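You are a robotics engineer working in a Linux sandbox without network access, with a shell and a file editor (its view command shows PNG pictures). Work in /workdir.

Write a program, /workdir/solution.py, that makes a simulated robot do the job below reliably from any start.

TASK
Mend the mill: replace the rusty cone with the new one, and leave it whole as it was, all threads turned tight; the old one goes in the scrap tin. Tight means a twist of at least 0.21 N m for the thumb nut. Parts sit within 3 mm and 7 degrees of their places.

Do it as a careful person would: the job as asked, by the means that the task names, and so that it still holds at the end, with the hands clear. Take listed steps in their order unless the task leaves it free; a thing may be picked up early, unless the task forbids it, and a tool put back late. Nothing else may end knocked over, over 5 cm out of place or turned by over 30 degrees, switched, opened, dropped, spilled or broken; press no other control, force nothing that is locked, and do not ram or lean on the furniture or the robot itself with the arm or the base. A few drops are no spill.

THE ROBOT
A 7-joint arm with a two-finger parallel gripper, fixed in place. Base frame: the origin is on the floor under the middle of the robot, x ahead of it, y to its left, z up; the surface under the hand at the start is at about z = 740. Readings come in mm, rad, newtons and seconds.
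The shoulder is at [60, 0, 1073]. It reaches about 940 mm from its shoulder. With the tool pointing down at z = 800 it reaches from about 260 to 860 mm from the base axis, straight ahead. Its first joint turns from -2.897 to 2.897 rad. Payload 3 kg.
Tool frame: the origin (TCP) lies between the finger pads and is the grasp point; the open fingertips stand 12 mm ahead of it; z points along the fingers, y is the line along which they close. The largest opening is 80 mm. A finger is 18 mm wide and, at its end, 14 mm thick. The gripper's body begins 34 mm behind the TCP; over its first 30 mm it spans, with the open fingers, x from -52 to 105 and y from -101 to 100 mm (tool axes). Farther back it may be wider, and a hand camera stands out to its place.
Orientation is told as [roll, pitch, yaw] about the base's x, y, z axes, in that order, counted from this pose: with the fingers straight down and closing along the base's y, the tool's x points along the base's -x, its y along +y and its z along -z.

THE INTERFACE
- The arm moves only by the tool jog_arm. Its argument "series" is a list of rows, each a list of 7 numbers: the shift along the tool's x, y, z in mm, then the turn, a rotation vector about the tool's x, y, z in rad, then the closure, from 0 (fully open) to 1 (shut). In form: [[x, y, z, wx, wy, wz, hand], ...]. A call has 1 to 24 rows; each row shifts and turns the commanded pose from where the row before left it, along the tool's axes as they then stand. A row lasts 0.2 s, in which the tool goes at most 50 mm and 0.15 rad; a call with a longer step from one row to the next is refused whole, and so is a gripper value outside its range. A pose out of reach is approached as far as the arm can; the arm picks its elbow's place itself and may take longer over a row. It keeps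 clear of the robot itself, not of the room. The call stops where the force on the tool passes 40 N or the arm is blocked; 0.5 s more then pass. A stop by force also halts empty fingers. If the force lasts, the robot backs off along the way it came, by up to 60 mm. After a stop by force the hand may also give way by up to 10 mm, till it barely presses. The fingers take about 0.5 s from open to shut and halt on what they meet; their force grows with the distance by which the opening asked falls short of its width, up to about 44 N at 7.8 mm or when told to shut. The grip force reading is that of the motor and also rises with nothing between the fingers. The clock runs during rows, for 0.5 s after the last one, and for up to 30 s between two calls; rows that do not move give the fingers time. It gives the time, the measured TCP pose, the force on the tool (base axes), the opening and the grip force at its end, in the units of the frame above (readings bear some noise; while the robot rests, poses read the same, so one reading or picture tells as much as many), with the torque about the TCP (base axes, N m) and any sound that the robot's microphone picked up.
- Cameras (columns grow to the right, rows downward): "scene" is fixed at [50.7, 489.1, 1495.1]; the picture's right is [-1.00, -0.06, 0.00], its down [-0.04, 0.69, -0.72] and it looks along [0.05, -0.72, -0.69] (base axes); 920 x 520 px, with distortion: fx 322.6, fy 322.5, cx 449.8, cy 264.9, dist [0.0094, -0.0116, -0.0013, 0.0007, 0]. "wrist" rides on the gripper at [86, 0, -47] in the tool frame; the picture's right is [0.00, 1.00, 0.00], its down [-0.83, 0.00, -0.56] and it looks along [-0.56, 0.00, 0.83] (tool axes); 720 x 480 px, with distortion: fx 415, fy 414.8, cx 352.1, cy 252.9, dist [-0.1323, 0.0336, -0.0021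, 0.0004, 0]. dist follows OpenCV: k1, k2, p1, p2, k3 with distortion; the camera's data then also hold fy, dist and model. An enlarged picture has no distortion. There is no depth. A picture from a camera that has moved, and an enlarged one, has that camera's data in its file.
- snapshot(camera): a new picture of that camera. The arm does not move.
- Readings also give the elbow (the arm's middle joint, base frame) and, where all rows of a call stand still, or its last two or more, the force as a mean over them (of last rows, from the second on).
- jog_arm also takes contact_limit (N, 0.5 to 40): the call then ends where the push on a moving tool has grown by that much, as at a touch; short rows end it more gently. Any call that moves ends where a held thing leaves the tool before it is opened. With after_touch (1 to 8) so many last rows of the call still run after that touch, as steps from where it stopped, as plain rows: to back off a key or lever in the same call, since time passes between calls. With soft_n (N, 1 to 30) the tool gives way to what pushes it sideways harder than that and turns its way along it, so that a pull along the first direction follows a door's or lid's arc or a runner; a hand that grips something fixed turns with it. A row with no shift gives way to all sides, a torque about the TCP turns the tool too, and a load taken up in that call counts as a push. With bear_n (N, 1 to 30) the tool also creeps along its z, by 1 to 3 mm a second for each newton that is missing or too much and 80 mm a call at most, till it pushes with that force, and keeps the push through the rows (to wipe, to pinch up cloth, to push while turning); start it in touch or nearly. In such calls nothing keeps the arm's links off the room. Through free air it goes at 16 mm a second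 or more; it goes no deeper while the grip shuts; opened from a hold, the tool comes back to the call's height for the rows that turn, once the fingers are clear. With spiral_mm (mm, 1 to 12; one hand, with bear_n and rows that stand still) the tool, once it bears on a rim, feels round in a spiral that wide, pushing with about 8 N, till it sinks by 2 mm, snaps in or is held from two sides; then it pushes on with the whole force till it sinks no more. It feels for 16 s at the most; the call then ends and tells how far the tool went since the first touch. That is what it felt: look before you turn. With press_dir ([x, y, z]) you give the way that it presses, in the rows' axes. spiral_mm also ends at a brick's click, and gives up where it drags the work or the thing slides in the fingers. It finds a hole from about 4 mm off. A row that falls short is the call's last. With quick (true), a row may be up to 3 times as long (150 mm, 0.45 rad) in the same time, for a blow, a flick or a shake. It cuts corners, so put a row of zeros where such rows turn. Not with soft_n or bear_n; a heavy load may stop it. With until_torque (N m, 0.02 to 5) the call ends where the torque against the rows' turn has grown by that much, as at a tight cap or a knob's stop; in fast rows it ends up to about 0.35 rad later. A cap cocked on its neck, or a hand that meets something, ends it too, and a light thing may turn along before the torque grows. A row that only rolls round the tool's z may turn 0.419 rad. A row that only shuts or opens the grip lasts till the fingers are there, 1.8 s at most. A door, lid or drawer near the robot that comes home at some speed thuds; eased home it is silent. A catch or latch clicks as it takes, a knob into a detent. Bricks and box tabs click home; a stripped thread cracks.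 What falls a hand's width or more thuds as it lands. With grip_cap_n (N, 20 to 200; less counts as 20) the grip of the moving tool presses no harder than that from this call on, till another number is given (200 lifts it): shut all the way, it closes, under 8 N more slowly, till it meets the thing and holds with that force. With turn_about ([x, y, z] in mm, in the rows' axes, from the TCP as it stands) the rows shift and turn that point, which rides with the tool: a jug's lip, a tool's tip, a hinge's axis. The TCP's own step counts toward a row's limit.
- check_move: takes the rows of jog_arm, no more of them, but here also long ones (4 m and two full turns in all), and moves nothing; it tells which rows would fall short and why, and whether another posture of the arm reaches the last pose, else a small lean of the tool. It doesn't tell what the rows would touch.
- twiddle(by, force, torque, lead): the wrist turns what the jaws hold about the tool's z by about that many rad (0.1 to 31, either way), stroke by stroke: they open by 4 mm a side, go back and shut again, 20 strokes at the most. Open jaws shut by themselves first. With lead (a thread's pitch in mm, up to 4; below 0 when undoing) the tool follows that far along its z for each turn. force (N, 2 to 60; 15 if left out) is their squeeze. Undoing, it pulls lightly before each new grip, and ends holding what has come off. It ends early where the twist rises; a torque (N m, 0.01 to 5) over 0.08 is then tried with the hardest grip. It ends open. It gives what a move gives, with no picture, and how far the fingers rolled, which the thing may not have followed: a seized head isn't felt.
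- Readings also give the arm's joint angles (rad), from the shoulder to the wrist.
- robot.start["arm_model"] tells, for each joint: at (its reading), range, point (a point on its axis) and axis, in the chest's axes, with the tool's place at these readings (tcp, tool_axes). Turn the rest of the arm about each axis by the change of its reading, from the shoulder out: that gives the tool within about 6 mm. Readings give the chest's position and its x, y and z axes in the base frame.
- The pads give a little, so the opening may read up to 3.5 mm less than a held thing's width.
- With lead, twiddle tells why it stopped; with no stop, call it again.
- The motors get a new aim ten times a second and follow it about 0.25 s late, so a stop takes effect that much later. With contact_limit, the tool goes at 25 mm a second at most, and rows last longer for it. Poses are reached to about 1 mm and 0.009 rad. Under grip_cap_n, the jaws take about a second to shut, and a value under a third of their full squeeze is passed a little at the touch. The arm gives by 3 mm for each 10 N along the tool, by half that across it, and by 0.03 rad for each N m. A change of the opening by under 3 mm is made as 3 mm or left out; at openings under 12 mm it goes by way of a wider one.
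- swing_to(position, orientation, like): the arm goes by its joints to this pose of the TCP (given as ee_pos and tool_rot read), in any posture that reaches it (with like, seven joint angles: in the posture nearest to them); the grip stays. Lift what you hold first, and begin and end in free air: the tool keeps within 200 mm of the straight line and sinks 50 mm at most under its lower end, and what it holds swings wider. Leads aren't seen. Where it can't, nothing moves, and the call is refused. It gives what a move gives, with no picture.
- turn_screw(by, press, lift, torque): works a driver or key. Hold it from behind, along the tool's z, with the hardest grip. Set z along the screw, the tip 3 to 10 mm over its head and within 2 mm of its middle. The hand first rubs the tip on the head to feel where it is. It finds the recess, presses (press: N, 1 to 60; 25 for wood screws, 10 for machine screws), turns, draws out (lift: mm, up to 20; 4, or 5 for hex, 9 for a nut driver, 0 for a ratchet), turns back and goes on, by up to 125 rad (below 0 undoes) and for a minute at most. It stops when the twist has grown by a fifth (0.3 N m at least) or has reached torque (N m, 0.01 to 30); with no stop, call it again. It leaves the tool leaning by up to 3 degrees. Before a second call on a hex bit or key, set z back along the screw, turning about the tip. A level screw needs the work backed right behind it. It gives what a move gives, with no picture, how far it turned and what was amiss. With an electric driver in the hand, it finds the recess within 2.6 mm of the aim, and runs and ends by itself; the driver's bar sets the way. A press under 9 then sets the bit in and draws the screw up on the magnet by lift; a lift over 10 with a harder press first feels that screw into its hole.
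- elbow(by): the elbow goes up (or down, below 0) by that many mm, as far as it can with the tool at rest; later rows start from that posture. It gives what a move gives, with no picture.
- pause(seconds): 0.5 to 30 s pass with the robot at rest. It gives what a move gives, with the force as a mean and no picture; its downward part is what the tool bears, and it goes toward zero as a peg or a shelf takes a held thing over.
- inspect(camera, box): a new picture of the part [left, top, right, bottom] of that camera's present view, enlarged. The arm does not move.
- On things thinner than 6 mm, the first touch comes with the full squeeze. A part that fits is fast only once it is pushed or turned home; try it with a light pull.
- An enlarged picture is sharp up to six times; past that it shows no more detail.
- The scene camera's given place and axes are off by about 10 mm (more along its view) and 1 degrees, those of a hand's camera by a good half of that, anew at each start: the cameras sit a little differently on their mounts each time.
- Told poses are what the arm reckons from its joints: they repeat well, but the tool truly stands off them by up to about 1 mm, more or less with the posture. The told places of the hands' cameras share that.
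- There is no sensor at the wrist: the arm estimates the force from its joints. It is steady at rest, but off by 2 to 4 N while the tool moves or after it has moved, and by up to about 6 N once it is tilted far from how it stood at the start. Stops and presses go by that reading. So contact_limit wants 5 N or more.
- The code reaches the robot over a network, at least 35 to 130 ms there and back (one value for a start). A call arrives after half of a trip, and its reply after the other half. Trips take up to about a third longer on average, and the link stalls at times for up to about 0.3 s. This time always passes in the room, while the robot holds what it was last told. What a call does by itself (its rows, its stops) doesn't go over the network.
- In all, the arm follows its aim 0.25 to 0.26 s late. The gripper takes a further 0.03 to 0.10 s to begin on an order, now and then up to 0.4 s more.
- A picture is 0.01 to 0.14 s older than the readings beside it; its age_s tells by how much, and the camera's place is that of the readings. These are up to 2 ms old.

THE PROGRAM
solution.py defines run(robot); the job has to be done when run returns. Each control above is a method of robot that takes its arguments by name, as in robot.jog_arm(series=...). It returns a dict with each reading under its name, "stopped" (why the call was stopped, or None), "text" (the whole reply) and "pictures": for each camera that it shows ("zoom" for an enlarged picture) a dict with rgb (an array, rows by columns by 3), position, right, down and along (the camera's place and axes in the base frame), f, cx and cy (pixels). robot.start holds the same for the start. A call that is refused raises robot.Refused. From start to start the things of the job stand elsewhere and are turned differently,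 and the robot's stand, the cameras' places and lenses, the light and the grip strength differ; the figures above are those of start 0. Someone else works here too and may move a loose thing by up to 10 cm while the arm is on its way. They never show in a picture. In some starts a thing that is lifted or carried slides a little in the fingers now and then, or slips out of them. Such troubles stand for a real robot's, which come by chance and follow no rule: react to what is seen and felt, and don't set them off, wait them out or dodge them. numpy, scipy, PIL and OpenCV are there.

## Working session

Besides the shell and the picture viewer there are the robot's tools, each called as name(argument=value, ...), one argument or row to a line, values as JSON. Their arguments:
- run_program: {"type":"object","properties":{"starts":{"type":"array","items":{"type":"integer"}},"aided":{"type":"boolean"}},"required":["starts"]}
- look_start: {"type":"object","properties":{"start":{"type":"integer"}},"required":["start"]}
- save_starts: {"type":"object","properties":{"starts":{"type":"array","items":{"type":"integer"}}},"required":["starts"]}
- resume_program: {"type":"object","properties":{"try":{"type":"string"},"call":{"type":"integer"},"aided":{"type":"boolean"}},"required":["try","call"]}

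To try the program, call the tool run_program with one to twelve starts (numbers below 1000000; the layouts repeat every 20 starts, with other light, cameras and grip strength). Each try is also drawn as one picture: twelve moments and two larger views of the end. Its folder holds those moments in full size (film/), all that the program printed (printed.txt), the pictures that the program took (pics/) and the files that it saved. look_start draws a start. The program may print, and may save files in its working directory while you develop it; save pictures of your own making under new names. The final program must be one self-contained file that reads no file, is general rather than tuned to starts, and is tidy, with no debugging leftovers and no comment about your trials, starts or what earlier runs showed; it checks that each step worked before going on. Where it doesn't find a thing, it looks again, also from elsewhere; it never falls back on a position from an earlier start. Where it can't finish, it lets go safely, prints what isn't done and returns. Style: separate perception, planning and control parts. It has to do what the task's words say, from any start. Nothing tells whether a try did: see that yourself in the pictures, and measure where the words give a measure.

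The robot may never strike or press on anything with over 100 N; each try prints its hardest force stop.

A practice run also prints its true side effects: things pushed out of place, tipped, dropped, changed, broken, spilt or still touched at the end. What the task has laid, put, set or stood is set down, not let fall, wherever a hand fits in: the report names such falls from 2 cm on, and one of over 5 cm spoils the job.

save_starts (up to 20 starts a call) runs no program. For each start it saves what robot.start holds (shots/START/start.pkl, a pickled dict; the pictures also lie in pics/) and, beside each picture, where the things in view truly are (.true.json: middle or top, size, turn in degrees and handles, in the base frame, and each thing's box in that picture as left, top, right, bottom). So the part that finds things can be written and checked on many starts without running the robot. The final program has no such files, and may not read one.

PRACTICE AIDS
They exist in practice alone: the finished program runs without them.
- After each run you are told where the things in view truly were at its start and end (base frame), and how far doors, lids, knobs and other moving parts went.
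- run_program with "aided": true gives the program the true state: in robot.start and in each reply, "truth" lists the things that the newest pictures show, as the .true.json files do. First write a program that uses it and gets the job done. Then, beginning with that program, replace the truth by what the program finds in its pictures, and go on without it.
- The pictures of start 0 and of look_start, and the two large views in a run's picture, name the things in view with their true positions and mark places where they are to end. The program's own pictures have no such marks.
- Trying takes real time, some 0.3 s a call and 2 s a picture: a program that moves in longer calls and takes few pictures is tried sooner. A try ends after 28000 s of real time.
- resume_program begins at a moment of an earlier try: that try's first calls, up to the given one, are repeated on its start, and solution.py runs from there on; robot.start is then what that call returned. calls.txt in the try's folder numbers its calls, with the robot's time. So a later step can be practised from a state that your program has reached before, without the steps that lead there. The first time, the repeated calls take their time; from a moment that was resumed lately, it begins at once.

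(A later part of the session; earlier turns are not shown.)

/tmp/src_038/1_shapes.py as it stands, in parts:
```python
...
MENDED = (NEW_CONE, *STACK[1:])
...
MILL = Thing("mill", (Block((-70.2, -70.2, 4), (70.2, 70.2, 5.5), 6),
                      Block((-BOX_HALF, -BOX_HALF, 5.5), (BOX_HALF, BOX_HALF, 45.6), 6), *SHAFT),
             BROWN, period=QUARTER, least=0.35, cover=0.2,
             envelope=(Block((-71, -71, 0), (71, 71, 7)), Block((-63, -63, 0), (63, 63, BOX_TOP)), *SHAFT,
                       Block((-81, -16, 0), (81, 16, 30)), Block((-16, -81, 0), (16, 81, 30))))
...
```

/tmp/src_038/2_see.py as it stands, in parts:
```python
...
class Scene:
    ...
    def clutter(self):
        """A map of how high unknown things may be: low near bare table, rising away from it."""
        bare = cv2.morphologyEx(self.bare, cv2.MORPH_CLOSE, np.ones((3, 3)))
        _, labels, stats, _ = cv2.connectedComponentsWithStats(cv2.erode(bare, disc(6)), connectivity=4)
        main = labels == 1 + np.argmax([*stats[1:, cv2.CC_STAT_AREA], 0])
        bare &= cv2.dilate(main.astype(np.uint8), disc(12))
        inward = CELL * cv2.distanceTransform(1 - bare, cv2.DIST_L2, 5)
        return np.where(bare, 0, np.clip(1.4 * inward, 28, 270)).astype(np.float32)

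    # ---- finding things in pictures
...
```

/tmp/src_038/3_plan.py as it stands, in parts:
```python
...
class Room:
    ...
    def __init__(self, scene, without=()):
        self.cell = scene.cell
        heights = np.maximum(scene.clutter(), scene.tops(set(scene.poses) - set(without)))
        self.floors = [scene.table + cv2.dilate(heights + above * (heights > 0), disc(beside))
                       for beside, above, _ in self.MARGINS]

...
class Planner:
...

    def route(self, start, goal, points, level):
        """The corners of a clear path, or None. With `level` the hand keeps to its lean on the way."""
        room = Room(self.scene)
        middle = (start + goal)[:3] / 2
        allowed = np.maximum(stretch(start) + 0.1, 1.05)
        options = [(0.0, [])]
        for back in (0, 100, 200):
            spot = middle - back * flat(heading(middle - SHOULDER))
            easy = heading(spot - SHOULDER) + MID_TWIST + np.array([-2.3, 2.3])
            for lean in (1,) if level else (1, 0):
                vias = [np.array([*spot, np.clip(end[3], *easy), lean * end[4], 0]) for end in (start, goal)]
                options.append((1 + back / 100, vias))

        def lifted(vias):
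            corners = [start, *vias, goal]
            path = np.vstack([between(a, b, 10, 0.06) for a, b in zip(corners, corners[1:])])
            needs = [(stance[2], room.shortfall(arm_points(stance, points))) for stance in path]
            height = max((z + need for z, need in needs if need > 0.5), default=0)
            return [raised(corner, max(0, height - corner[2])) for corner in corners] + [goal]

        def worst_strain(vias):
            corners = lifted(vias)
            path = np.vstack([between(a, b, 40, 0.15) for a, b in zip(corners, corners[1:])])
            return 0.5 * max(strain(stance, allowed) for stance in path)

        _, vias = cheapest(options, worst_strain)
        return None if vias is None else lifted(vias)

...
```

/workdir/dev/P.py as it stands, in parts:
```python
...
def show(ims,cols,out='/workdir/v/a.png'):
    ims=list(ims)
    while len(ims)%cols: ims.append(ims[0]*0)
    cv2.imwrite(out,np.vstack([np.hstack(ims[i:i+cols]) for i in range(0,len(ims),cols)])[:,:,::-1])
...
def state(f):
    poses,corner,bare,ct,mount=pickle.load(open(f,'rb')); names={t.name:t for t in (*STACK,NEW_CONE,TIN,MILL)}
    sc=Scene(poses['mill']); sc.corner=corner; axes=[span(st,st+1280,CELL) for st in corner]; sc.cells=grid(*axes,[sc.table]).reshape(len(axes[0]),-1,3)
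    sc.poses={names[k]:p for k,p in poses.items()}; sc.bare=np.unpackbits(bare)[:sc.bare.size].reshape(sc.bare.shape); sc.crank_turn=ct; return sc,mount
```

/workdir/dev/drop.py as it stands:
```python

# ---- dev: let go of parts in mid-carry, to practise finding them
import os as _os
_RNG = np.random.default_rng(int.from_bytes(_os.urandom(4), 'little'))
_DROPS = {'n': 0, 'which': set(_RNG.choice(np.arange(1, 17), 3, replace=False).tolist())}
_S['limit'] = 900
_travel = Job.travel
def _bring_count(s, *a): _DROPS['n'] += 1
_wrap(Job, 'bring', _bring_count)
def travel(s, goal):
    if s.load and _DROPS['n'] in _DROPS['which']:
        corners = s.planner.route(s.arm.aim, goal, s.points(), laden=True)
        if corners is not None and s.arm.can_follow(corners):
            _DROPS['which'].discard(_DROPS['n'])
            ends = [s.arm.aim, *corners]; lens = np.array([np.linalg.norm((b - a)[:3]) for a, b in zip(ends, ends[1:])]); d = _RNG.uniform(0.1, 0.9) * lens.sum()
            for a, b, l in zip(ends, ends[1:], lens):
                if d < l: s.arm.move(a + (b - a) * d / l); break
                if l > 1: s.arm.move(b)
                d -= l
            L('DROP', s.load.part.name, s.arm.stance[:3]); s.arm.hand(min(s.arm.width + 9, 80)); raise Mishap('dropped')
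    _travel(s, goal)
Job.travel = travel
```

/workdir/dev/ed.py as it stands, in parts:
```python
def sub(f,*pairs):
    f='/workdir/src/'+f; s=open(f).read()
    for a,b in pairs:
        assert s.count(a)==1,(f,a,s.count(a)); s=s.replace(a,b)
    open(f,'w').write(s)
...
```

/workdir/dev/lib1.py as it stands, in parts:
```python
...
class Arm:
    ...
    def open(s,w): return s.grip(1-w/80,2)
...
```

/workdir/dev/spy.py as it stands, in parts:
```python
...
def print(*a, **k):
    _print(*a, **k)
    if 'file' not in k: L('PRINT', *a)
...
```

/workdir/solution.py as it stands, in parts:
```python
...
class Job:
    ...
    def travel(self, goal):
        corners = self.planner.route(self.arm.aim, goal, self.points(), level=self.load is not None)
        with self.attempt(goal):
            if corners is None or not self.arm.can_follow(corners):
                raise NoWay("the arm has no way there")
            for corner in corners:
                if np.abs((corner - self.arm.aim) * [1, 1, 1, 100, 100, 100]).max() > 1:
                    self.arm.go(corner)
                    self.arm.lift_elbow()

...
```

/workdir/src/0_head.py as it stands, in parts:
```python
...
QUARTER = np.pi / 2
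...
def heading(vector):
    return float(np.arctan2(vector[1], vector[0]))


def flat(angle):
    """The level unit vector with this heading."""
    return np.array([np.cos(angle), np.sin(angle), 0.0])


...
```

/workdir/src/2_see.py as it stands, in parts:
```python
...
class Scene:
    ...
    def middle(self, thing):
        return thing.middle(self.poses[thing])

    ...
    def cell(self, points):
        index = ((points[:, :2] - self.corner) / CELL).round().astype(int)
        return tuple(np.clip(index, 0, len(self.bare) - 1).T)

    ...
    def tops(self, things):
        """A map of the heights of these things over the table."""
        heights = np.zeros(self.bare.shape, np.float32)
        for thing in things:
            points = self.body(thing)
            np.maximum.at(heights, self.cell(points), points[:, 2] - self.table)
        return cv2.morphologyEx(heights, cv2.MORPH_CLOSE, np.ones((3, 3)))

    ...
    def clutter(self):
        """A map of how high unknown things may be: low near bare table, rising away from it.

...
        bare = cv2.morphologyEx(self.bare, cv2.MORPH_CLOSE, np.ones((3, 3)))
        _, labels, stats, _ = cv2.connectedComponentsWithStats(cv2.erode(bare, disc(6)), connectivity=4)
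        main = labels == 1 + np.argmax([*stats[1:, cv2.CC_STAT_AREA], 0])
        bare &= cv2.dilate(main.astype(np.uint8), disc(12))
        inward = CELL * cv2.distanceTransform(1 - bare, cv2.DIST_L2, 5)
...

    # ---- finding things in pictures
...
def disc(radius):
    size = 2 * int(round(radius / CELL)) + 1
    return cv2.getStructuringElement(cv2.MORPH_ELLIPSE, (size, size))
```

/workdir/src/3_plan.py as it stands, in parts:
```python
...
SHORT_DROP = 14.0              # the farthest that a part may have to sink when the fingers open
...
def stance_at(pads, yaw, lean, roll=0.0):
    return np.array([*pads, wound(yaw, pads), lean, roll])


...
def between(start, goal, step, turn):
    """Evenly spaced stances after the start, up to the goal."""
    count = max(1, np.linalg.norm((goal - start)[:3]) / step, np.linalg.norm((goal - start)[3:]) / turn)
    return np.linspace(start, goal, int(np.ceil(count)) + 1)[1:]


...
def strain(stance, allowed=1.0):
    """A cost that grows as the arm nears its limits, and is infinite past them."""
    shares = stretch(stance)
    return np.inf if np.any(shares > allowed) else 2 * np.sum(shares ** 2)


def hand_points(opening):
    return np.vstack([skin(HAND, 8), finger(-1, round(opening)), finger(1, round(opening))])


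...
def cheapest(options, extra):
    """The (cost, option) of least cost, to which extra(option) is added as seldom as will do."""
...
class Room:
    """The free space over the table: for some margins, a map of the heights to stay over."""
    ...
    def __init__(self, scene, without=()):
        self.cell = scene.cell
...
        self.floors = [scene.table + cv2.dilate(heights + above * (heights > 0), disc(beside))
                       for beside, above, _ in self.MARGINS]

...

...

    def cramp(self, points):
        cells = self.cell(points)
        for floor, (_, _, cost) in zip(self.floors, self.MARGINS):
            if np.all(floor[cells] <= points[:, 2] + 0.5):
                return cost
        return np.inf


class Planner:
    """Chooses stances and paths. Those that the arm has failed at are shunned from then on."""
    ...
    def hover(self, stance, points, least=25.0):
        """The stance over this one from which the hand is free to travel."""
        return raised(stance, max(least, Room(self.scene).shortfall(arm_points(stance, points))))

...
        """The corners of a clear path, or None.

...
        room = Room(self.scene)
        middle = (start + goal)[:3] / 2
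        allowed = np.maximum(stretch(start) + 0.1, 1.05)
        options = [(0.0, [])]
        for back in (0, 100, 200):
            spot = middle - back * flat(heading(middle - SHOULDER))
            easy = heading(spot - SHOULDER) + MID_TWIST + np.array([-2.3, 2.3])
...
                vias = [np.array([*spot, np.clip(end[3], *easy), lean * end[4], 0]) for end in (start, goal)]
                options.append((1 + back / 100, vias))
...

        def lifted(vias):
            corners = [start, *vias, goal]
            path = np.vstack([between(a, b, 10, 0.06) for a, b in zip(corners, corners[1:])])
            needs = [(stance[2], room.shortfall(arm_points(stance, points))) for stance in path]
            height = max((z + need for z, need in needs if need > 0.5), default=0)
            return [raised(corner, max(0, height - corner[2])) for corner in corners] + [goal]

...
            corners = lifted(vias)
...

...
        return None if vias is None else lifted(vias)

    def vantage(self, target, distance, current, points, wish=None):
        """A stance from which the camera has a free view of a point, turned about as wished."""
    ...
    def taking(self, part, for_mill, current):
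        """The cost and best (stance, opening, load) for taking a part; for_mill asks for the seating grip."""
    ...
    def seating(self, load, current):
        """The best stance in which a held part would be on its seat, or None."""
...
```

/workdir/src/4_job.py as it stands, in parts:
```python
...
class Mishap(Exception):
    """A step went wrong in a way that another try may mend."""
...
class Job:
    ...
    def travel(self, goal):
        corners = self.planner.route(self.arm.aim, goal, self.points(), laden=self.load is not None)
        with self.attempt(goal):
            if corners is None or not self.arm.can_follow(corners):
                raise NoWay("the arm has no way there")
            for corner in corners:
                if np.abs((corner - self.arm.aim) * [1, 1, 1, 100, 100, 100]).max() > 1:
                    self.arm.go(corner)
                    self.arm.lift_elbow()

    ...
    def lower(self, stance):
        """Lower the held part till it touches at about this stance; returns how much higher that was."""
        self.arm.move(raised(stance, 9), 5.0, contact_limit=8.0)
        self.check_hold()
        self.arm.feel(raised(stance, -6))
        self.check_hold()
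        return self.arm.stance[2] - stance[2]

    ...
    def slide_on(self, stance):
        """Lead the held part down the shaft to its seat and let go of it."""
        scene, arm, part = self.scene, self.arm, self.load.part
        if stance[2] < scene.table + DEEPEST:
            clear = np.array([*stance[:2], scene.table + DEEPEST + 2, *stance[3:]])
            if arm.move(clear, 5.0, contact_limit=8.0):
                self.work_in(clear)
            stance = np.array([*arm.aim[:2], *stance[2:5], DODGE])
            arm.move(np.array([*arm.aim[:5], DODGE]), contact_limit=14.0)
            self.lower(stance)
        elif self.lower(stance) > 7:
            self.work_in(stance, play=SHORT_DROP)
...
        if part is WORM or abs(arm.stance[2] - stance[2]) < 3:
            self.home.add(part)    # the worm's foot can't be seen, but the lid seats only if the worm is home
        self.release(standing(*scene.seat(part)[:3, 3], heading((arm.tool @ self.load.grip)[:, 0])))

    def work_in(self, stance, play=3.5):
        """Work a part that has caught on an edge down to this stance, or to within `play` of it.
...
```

```bash
cd /workdir/dev; python3 - <<'E'
from ed import *
sub('2_see.py',
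('''        """A map of how high unknown things may be: low near bare table, rising away from it."""
''','''        """A map of how high unknown things may be: low near bare table, rising away from it.

        To the robot's sides it rises steeply, as furniture may stand at the table's edge there."""
'''),
('''        return np.where(bare, 0, np.clip(1.4 * inward, 28, 270)).astype(np.float32)
''','''        aside = np.abs(self.cells[..., 1]) > np.maximum(self.cells[..., 0], 380)
        heights = np.clip(1.4 * inward, 28, 270) + aside * np.clip(4 * (inward - 25), 0, 200)
        return np.where(bare, 0, heights).astype(np.float32)
'''))
sub('3_plan.py',
('''        heights = np.maximum(scene.clutter(), scene.tops(set(scene.poses) - set(without)))
''','''        clutter = scene.clutter()
        self.near_clutter = cv2.dilate(clutter, disc(42)) > 0
        heights = np.maximum(clutter, scene.tops(set(scene.poses) - set(without)))
'''),
('''    def route(self, start, goal, points, level):
        """The corners of a clear path, or None. With `level` the hand keeps to its lean on the way."""
''','''    def route(self, start, goal, points, laden):
        """The corners of a clear path, or None.

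        A laden hand keeps to its lean on the way, and rather goes round other people's things than over them."""
'''),
("            for lean in (1,) if level else (1, 0):","            for lean in (1,) if laden else (1, 0):"),
('''                options.append((1 + back / 100, vias))
''','''                options.append((1 + back / 100, vias))
        for aside in (-150, -100, -50, 50, 100, 150) if laden else ():
            shift = np.pad(aside * flat(heading(goal - start) + QUARTER), (0, 3))
            options.append((abs(aside) / 250, [(start + goal) / 2 + shift]))
'''),
('''        def worst_strain(vias):
            corners = lifted(vias)
            path = np.vstack([between(a, b, 40, 0.15) for a, b in zip(corners, corners[1:])])
            return 0.5 * max(strain(stance, allowed) for stance in path)

        _, vias = cheapest(options, worst_strain)
''','''        def trouble(vias):
            corners = lifted(vias)
            path = np.vstack([between(a, b, 20, 0.15) for a, b in zip(corners, corners[1:])])
            return 0.5 * max(strain(stance, allowed) for stance in path) + laden * room.exposure(path) / 50

        _, vias = cheapest(options, trouble)
'''),
('''    def cramp(self, points):''','''    def exposure(self, path):
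        """How far a path runs over or close by unknown things."""
        steps = np.hypot(*np.diff(path[:, :2], axis=0).T)
        return steps @ self.near_clutter[self.cell(path[1:])]

    def cramp(self, points):'''))
sub('4_job.py',("level=self.load is not None","laden=self.load is not None"),
('''        elif self.lower(stance) > 7:
            self.work_in(stance, play=SHORT_DROP)
''','''        elif self.lower(stance) > 7:
            self.work_in(stance, play=SHORT_DROP)
        if arm.stance[2] < stance[2] - 4:
            raise Mishap(f"the {part.name} has not met its seat")
'''))
s=open('drop.py').read().replace('level=True','laden=True'); open('drop.py','w').write(s)
E
cat > routes.py <<'E'
from P import *
ims=[]
for d,n in (('039_start22',215),('039_start36',207),('039_start33',205),('039_start20',205),('039_start32',230),('039_start35',205)):
    f=sorted(glob.glob('/workdir/runs/%s/state*.pkl'%d),key=lambda f:abs(int(f.split('state')[-1][:-4])-n))[0]
    sc,_=state(f); pl=Planner(sc); room=Room(sc); h=np.maximum(sc.clutter(),sc.tops(sc.poses))
    im=np.dstack([np.clip(h/2+60*(h>0),0,255)]*3).astype(np.uint8); im[...,2][room.near_clutter&(h==0)]=110; im=im.copy()
    for part in MENDED:
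        c,p=pl.taking(part,True,stance_at((600,200,1000),1,0))
        if not p: continue
        st,op,load=p; pose=sc.poses.pop(part); pts=np.vstack([hand_points(load.width),load.body]); a=pl.hover(st,pts)
        v=pl.vantage(sc.middle(MILL),270,a,pts,pl.seating(load,a)); t0=time.process_time(); r=pl.route(a,v,pts,True); dt=time.process_time()-t0
        sc.poses[part]=pose
        px=np.array(sc.cell(np.array([a,*r]))).T[:,::-1]; cv2.polylines(im,[px.astype(np.int32)],False,(0,255,0),1)
        print(d,part.name,len(r),'%.1fs'%dt,end='; ')
    print(); ims.append(im[60:540,80:600][::-1,::-1])
show(ims,3)
E
python3 routes.py; python3 tin.py | cut -c1-110
```

```text
039_start22 new cone 4 0.3s; 039_start22 grinding ring 4 0.3s; 039_start22 housing 3 0.2s; 039_start22 feed worm 3 0.2s; 039_start22 hopper 3 0.2s; 039_start22 lid 4 0.4s; 039_start22 crank 3 0.3s; 039_start22 thumb nut 3 0.2s; 
039_start36 new cone 3 0.4s; 039_start36 grinding ring 3 0.2s; 039_start36 housing 4 0.3s; 039_start36 feed worm 3 0.2s; 039_start36 hopper 3 0.2s; 039_start36 lid 4 0.3s; 039_start36 thumb nut 3 0.2s; 
039_start33 new cone 3 0.2s; 039_start33 grinding ring 4 0.3s; 039_start33 housing 3 0.2s; 039_start33 feed worm 3 0.2s; 039_start33 hopper 3 0.2s; 039_start33 lid 4 0.3s; 039_start33 crank 3 0.2s; 039_start33 thumb nut 3 0.2s; 
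039_start20 new cone 3 0.2s; 039_start20 grinding ring 3 0.2s; 039_start20 housing 4 0.5s; 039_start20 feed worm 4 0.3s; 039_start20 hopper 3 0.2s; 039_start20 lid 3 0.2s; 039_start20 thumb nut 3 0.2s; 
039_start32 grinding ring 3 0.2s; 039_start32 housing 4 0.4s; 039_start32 feed worm 4 0.4s; 039_start32 hopper 3 0.2s; 039_start32 lid 3 0.2s; 039_start32 thumb nut 3 0.2s; 
039_start35 new cone 3 0.2s; 039_start35 grinding ring 3 0.2s; 039_start35 housing 3 0.2s; 039_start35 feed worm 4 0.4s; 039_start35 hopper 3 0.2s; 039_start35 lid 4 0.3s; 039_start35 crank 4 0.5s; 039_start35 thumb nut 3 0.2s; 
034_start40 [-0. -0. 20.] [165.  42.] 0.5 True [np.float64(6.6), np.float64(1.6)]
031_start1 [ 0.  0. 20.] [165.  42.] 0.44 True [inf, np.float64(3.1)]
032_start22 [-10.   2.  20.] [165.  42.] 0.23 True [np.float64(2.8), np.float64(1.0)]
034_start23 [ 0.  0. 20.] [150.  42.] 0.1 True [np.float64(1.2), np.float64(0.7)]
034_start24 [ 0. -0. 20.] [150.  42.] 0.21 True [inf, np.float64(0.8)]
032_start25 [-12.  -9.  40.] [165.  58.] 1.0 True [inf, np.float64(0.9)]
034_start26 [-11.  -0.  23.] [165.  50.] 0.59 True [np.float64(1.9), np.float64(0.8)]
034_start27 [ 0.  0. 20.] [150.  42.] 0.24 True [np.float64(1.2), np.float64(0.7)]
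032_start28 [ 0. -0. 20.] [165.  42.] 0.41 True [np.float64(5.7), np.float64(1.8)]
032_start29 [ 0.  0. 20.] [165.  42.] 0.13 True [np.float64(1.2), np.float64(0.8)]
034_start30 [-0.  0. 20.] [135.  42.] 0.14 True [np.float64(0.2), np.float64(0.7)]
032_start31 [ 0.  0. 20.] [165.  42.] 0.26 True [np.float64(3.8), np.float64(0.8)]
034_start32 [-0. -0. 20.] [150.  42.] 0.07 True [inf, np.float64(4.2)]
032_start33 [ 0.  0. 20.] [150.  42.] 0.02 True [np.float64(3.0), np.float64(0.8)]
034_start34 [ 0. -0. 20.] [120.  42.] 0.19 True [inf, np.float64(1.6)]
032_start35 [ 0.  0. 20.] [165.  42.] 0.5 True [inf, np.float64(0.8)]
031_start16 [-0.  0. 20.] [180.  42.] 0.38 True [inf, np.float64(0.8)]
034_start37 [-0.  0. 23.] [150.  50.] 0.13 True [np.float64(3.7), np.float64(1.6)]
034_start38 [ 0. -0. 20.] [150.  42.] 0.0 True [inf, np.float64(3.8)]
031_start19 [ 0.  0. 20.] [150.  42.] 0.75 True [np.float64(2.2), np.float64(1.0)]
```

```bash
cd /workdir; wc -l src/*; cat dev/mk.sh; cat src/0_head.py src/1_shapes.py
```

```text
   57 src/0_head.py
  218 src/1_shapes.py
  586 src/2_see.py
  408 src/3_plan.py
  696 src/4_job.py
 1965 total
#!/bin/bash
# mk.sh [extra files]: build solution.py from the pieces
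cd /workdir; python3 - "$@" <<'P'
import sys,glob
s='\n\n\n'.join(open(f).read().strip('\n') for f in sorted(glob.glob('src/[0-9]*.py')))+'\n'
open('solution.py','w').write(s+''.join(open(f).read() for f in sys.argv[1:]))
P
python3 -m py_compile solution.py
"""Mend the poppy mill: strip the shaft, swap the rusty cone for the new one, rebuild, tighten.

The file has four parts: the shapes of the things, perception (pictures to poses), planning
(grips, parking places and paths) and control (moves and the steps of the job).
Lengths are in mm, angles in rad, poses are 4 x 4 matrices in the robot's base frame.
"""
from contextlib import contextmanager, suppress
from copy import copy
from dataclasses import dataclass, replace
from functools import cache
from typing import NamedTuple

import cv2
import numpy as np
from scipy.spatial.transform import Rotation

UP = np.array([0.0, 0.0, 1.0])
QUARTER = np.pi / 2


def frame(position=(0, 0, 0), turn=(0, 0, 0)):
    """A pose from a position and a rotation vector."""
    pose = np.eye(4)
    pose[:3, :3] = cv2.Rodrigues(np.array(turn, float))[0]
    pose[:3, 3] = position
    return pose


def standing(x, y, z, yaw=0.0):
    return frame((x, y, z), (0, 0, yaw))


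def apply(pose, points):
    return np.asarray(points, float) @ pose[:3, :3].T + pose[:3, 3]


def wrap(angle, period=2 * np.pi):
    return (angle + period / 2) % period - period / 2


def heading(vector):
    return float(np.arctan2(vector[1], vector[0]))


def flat(angle):
    """The level unit vector with this heading."""
    return np.array([np.cos(angle), np.sin(angle), 0.0])


def grid(*axes):
    return np.stack(np.meshgrid(*axes, indexing="ij"), -1).reshape(-1, len(axes))


def span(low, high, step):
    return np.linspace(low, high, int(np.ceil(abs(high - low) / step)) + 1)


# ======================================================================================
# Shapes
# ======================================================================================

@dataclass(frozen=True)
class Lathe:
    """A solid turned about z. Wall and bore are (radius, z) corners from the foot up."""
    wall: tuple
    bore: tuple = ()
    at: tuple = (0, 0, 0)

    def inside(self, points, slack=0.7):
        x, y, z = np.moveaxis(points - self.at, -1, 0)
        radius = np.hypot(x, y)
        radii, heights = np.array(self.wall, float).T
        outer = np.minimum(np.interp(z - slack, heights, radii, 0, 0),
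                           np.interp(z + slack, heights, radii, 0, 0))
        solid = radius < outer - slack
        if self.bore:
            radii, heights = np.array(self.bore, float).T
            solid &= radius > np.interp(z, heights, radii, -9, -9) + slack
        return solid

    def edges(self, eye, step):
        """Points and directions of the rims, and of the flanks as seen from the eye.

        The bore's mouth gets many points however small it is, as it tells which end is up."""
        eye = eye - self.at
        grazing = 0.25 * np.hypot(*eye[:2])
        mouths = [c for c in self.bore[:1] if eye[2] + grazing < c[1] <= self.wall[0][1]]
        mouths += [c for c in self.bore[-1:] if eye[2] - grazing > c[1] >= self.wall[-1][1]]
        points, tangents = [], []
        for radius, z in (*self.wall, *mouths):
            angle = span(0, 2 * np.pi, min(step / radius, 0.1 if (radius, z) in mouths else 0.35))[1:]
            ring = np.stack([np.cos(angle), np.sin(angle), 0 * angle], 1)
            points.append(ring * radius + z * UP)
            tangents.append(np.cross(UP, ring))
        for (r0, z0), (r1, z1) in zip(self.wall, self.wall[1:]):
            if z1 - z0 < 3:
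                continue
            slope = (r1 - r0) / (z1 - z0)
            cosine = (r0 + slope * (eye[2] - z0)) / max(np.hypot(*eye[:2]), 1e-6)
            if abs(cosine) < 0.98:
                z = span(z0 + 1, z1 - 1, step)[:, None]
                for side in (-1, 1):
                    out = flat(heading(eye) + side * np.arccos(cosine))
                    points.append(out * (r0 + slope * (z - z0)) + z * UP)
                    tangents.append(np.tile(out * slope + UP, (len(z), 1)))
        return np.vstack(points) + self.at, np.vstack(tangents)

    def surface(self, step):
        corners = np.array([(0, self.wall[0][1]), *self.wall, (0, self.wall[-1][1])], float)
        points = []
        for a, b in zip(corners, corners[1:]):
            for radius, z in np.linspace(a, b, int(np.linalg.norm(b - a) / step) + 2):
                angle = span(0, 2 * np.pi, step / max(radius, 1))
                points.append(np.stack([radius * np.cos(angle), radius * np.sin(angle), z + 0 * angle], 1))
        return np.vstack(points) + self.at


@dataclass(frozen=True)
class Block:
    """A box between two corners; its edges are taken to end `corner` short of each other."""
    low: tuple
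    high: tuple
    corner: float = 1.0
    at: tuple = (0, 0, 0)

    def inside(self, points, slack=0.7):
        points = points - self.at
        return np.all((points > np.add(self.low, slack)) & (points < np.subtract(self.high, slack)), -1)

    def edges(self, eye, step):
        """Points and directions of the level edges."""
        points = []
        for along in (0, 1):
            axes = list(zip(self.low, self.high))
            axes[along] = span(self.low[along] + self.corner, self.high[along] - self.corner, step)
            points.append(grid(*axes))
        tangents = [np.tile(np.eye(3)[along], (len(p), 1)) for along, p in enumerate(points)]
        return np.vstack(points) + self.at, np.vstack(tangents)

    def surface(self, step):
        points = grid(*(span(a, b, step) for a, b in zip(self.low, self.high)))
        return points[~self.inside(points + self.at, 0.1)] + self.at


def outline(solids, eye, step):
    """The edge points of a body that the eye sees, with their directions, in the body's frame."""
    points, tangents = map(np.vstack, zip(*(solid.edges(eye, step) for solid in solids)))
    sight = eye - points
    sight /= np.linalg.norm(sight, axis=1, keepdims=True)
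    rays = points[:, None] + sight[:, None] * (1.5 * 1.16 ** np.arange(34))[:, None]
    seen = ~np.any([solid.inside(rays).any(1) for solid in solids], 0)
    return points[seen], tangents[seen]


@cache
def skin(solids, step=4.0):
    """Points all over a body's surface."""
    return np.vstack([solid.surface(step) for solid in solids])


def tube(radius, low, high, bore=0.0):
    return Lathe(((radius, low), (radius, high)), ((bore, low), (bore, high)) if bore else ())


@dataclass(frozen=True, eq=False)
class Thing:
    """Something to be found. Its own frame has the origin in the middle of its foot, z up."""
    name: str
    solids: tuple              # the shape that shows in pictures
    tint: tuple                # ranges of hue (degrees), saturation and lightness against the table's
    tilts: tuple = (0.0,)      # the ways it can rest, as turns about its x
    period: float = 0.0        # the turn about its z after which it looks the same; 0 if it is round
    envelope: tuple = ()       # the room it takes up, where that is more than the shape
    least: float = 0.4         # the share of its outline that a picture has to confirm
    cover: float = 0.05        # the share of the picture round it that has to have its tint
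    lying: tuple = ()          # the shape that shows when it lies on its side, where that is another

    def shape(self, pose):
        return self.lying if self.lying and abs(pose[2, 2]) < 0.5 else self.solids

    @property
    def bulk(self):
        return skin(self.envelope or self.solids)

    def middle(self, pose):
        return apply(pose, (self.bulk.min(0) + self.bulk.max(0)) / 2)

    def resting(self, tilt, yaw, spot):
        """Its pose when it rests in this way with its middle over a point of a level surface."""
        pose = frame(turn=(0, 0, yaw)) @ frame(turn=(tilt, 0, 0))
        pose[:3, 3] = spot - np.array([*self.middle(pose)[:2], apply(pose, self.bulk)[:, 2].min()])
        return pose


@dataclass(frozen=True, eq=False)
class Part(Thing):
    """A part that goes on the mill's shaft."""
    seat: float = 0.0          # height of its foot over the table when it is on the mill
    hold: tuple = ()           # x, height and width of the grip that takes it off and puts it on
    handles: tuple = ()        # the same for grips that only shift it or turn it over, the best first
    lean: float = 0.0          # lean of the hand at which the shaft passes behind the fingers
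    entry: float = 0.0         # height of the bore that first meets the shaft


ANY = (-999, 999)
BRASS = ((-14, 30), (1.12, 9), ANY)
STEEL = (ANY, (0, 0.6), (0.25, 9))
BLACK = (ANY, (0, 0.7), (0, 0.65))
RED = ((-70, -18), (0.7, 9), ANY)
BROWN = ((-70, -7), (0.3, 9), (0, 0.85))
CREAM = ((-12, 30), (0.3, 1.4), (0.5, 9))
BEECH = ((-16, 4), (0.6, 1.5), (0.35, 9))

LEAN = np.radians(42)
ROLLING = (0.0, QUARTER, np.pi)
NUT = Part("thumb nut", (Lathe(((14.8, 0), (14.8, 17.2)), ((4.2, 0), (4.2, 13))),), BRASS, ROLLING,
           seat=170, hold=(0, 11.5, 30), handles=((0, 11, 30), (0, 7, 30)))
CRANK = Part("crank", (tube(11.9, 0, 12, 4.5), Block((10, -6, 1), (72, 6, 4.7)),
                       Lathe(((10, 4.7), (10, 32), (7.6, 34.4)), at=(64, 0, 0))),
             BLACK, (0.0, QUARTER, -QUARTER), 2 * np.pi, least=0.35,
             seat=158, hold=(0, 11, 24), handles=((64, 22, 20), (0, 11, 24), (64, 31, 20)))
LID = Part("lid", (tube(25.8, 0, 6, 4.5), tube(29.6, 6, 10), tube(12, 10, 24.3, 4.5)), BEECH,
           (*ROLLING, np.pi - 0.68), seat=134, hold=(0, 21, 24), handles=((0, 8, 59), (0, 21, 24)))
HOPPER = Part("hopper", (Lathe(((23.3, 0), (23.3, 10), (29.7, 28), (29.7, 56)), ((19.8, 0), (26.4, 28), (26.4, 56))),),
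              CREAM, ROLLING, seat=84, hold=(0, 49, 59), lean=LEAN,
              handles=((0, 42, 59), (0, 32, 59), (0, 3, 47), (0, 54, 59)))
WORM = Part("feed worm", (tube(10, 4, 48), tube(8, 48, 55, 4.5)), STEEL, (0.0, QUARTER),
            envelope=(tube(10, 0, 55),), least=0.28, lying=(tube(8.2, 0, 55, 4.5),),
            seat=77, hold=(0, 43, 20), lean=LEAN, handles=((0, 34, 20), (0, 21, 20), (0, 45, 20), (0, 10, 20)))
HOUSING = Part("housing", (Lathe(((31.5, 0), (31.5, 34.6)), ((28, 0), (28, 30))), tube(19, 36, 52.3, 15)),
               RED, ROLLING, seat=48, hold=(0, 53, 38), lean=LEAN, entry=33,
               handles=((0, 22, 63), (0, 47, 38), (0, 8, 63)))
RING = Part("grinding ring", (Lathe(((27, 0), (27, 26.1)), ((21.5, 0), (14.4, 26.1))),), STEEL, ROLLING,
            seat=53, hold=(0, 32.5, 54), lean=LEAN, entry=13, handles=((0, 13, 54), (0, 26, 54), (0, 0, 54)))
NEW_CONE = Part("new cone", (Lathe(((19.9, 0), (19.9, 10), (11.3, 24.2)), ((4.5, 0), (4.5, 24.2))),),
                STEEL, (*ROLLING, QUARTER + 0.54), least=0.25,
                seat=53, hold=(0, 16, 40), lean=LEAN, handles=((0, 7, 40), (0, 14, 40)))
OLD_CONE = replace(NEW_CONE, name="rusty cone", tint=BROWN)
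STACK = (OLD_CONE, RING, HOUSING, WORM, HOPPER, LID, CRANK, NUT)
MENDED = (NEW_CONE, *STACK[1:])

BOX_TOP, BOX_HALF, SHAFT_TOP = 48.0, 62.2, 183.0
SHAFT = (tube(28.1, 48, 52.3), Lathe(((4, 53), (4, 180.4), (2.9, SHAFT_TOP))))
MILL = Thing("mill", (Block((-70.2, -70.2, 4), (70.2, 70.2, 5.5), 6),
                      Block((-BOX_HALF, -BOX_HALF, 5.5), (BOX_HALF, BOX_HALF, 45.6), 6), *SHAFT),
             BROWN, period=QUARTER, least=0.35, cover=0.2,
             envelope=(Block((-71, -71, 0), (71, 71, 7)), Block((-63, -63, 0), (63, 63, BOX_TOP)), *SHAFT,
                       Block((-81, -16, 0), (81, 16, 30)), Block((-16, -81, 0), (16, 81, 30))))

TIN_FLOOR, TIN_HALF = 4.0, 47.0
TIN = Thing("scrap tin", (Block((-49.5, -49.5, 0.5), (49.5, 49.5, 21.5), 8),), STEEL, period=QUARTER,
            least=0.5, cover=0.2,
            envelope=(Block((-50, -50, 0), (50, 50, TIN_FLOOR)),
                      Block((-50, -50, 0), (50, -TIN_HALF, 22)), Block((-50, TIN_HALF, 0), (50, 50, 22)),
                      Block((-50, -50, 0), (-TIN_HALF, 50, 22)), Block((TIN_HALF, -50, 0), (50, 50, 22))))

PAD_AHEAD = 3.0                # the middle of the pads lies this far along the tool's z
HAND = (Block((-31, -101, -100), (31, 101, -34)), Block((-57, -15, -88), (-31, 15, -48)),
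        Block((31, -5, -95), (80, 5, -68)), Block((75, -14, -82), (109, 14, -48)),
        tube(48, -160, -100), tube(60, -260, -160))


def mill_with(parts):
    """The mill as it looks with these parts seated; the crank may point anywhere and is left out."""
    seated = [replace(solid, at=(0, 0, part.seat)) for part in parts if part.period == 0 for solid in part.solids]
    return replace(MILL, solids=MILL.solids + tuple(seated))


@cache
def finger(side, opening):
    """Points on one finger, in the tool's frame."""
    x, depth, z = grid(span(-9, 9, 5), span(0, 1, 0.25), span(-34, 12, 5)).T
    return np.stack([x, side * (opening / 2 + depth * np.interp(z, (-34, -6, 12), (27, 17, 14))), z], 1)
```

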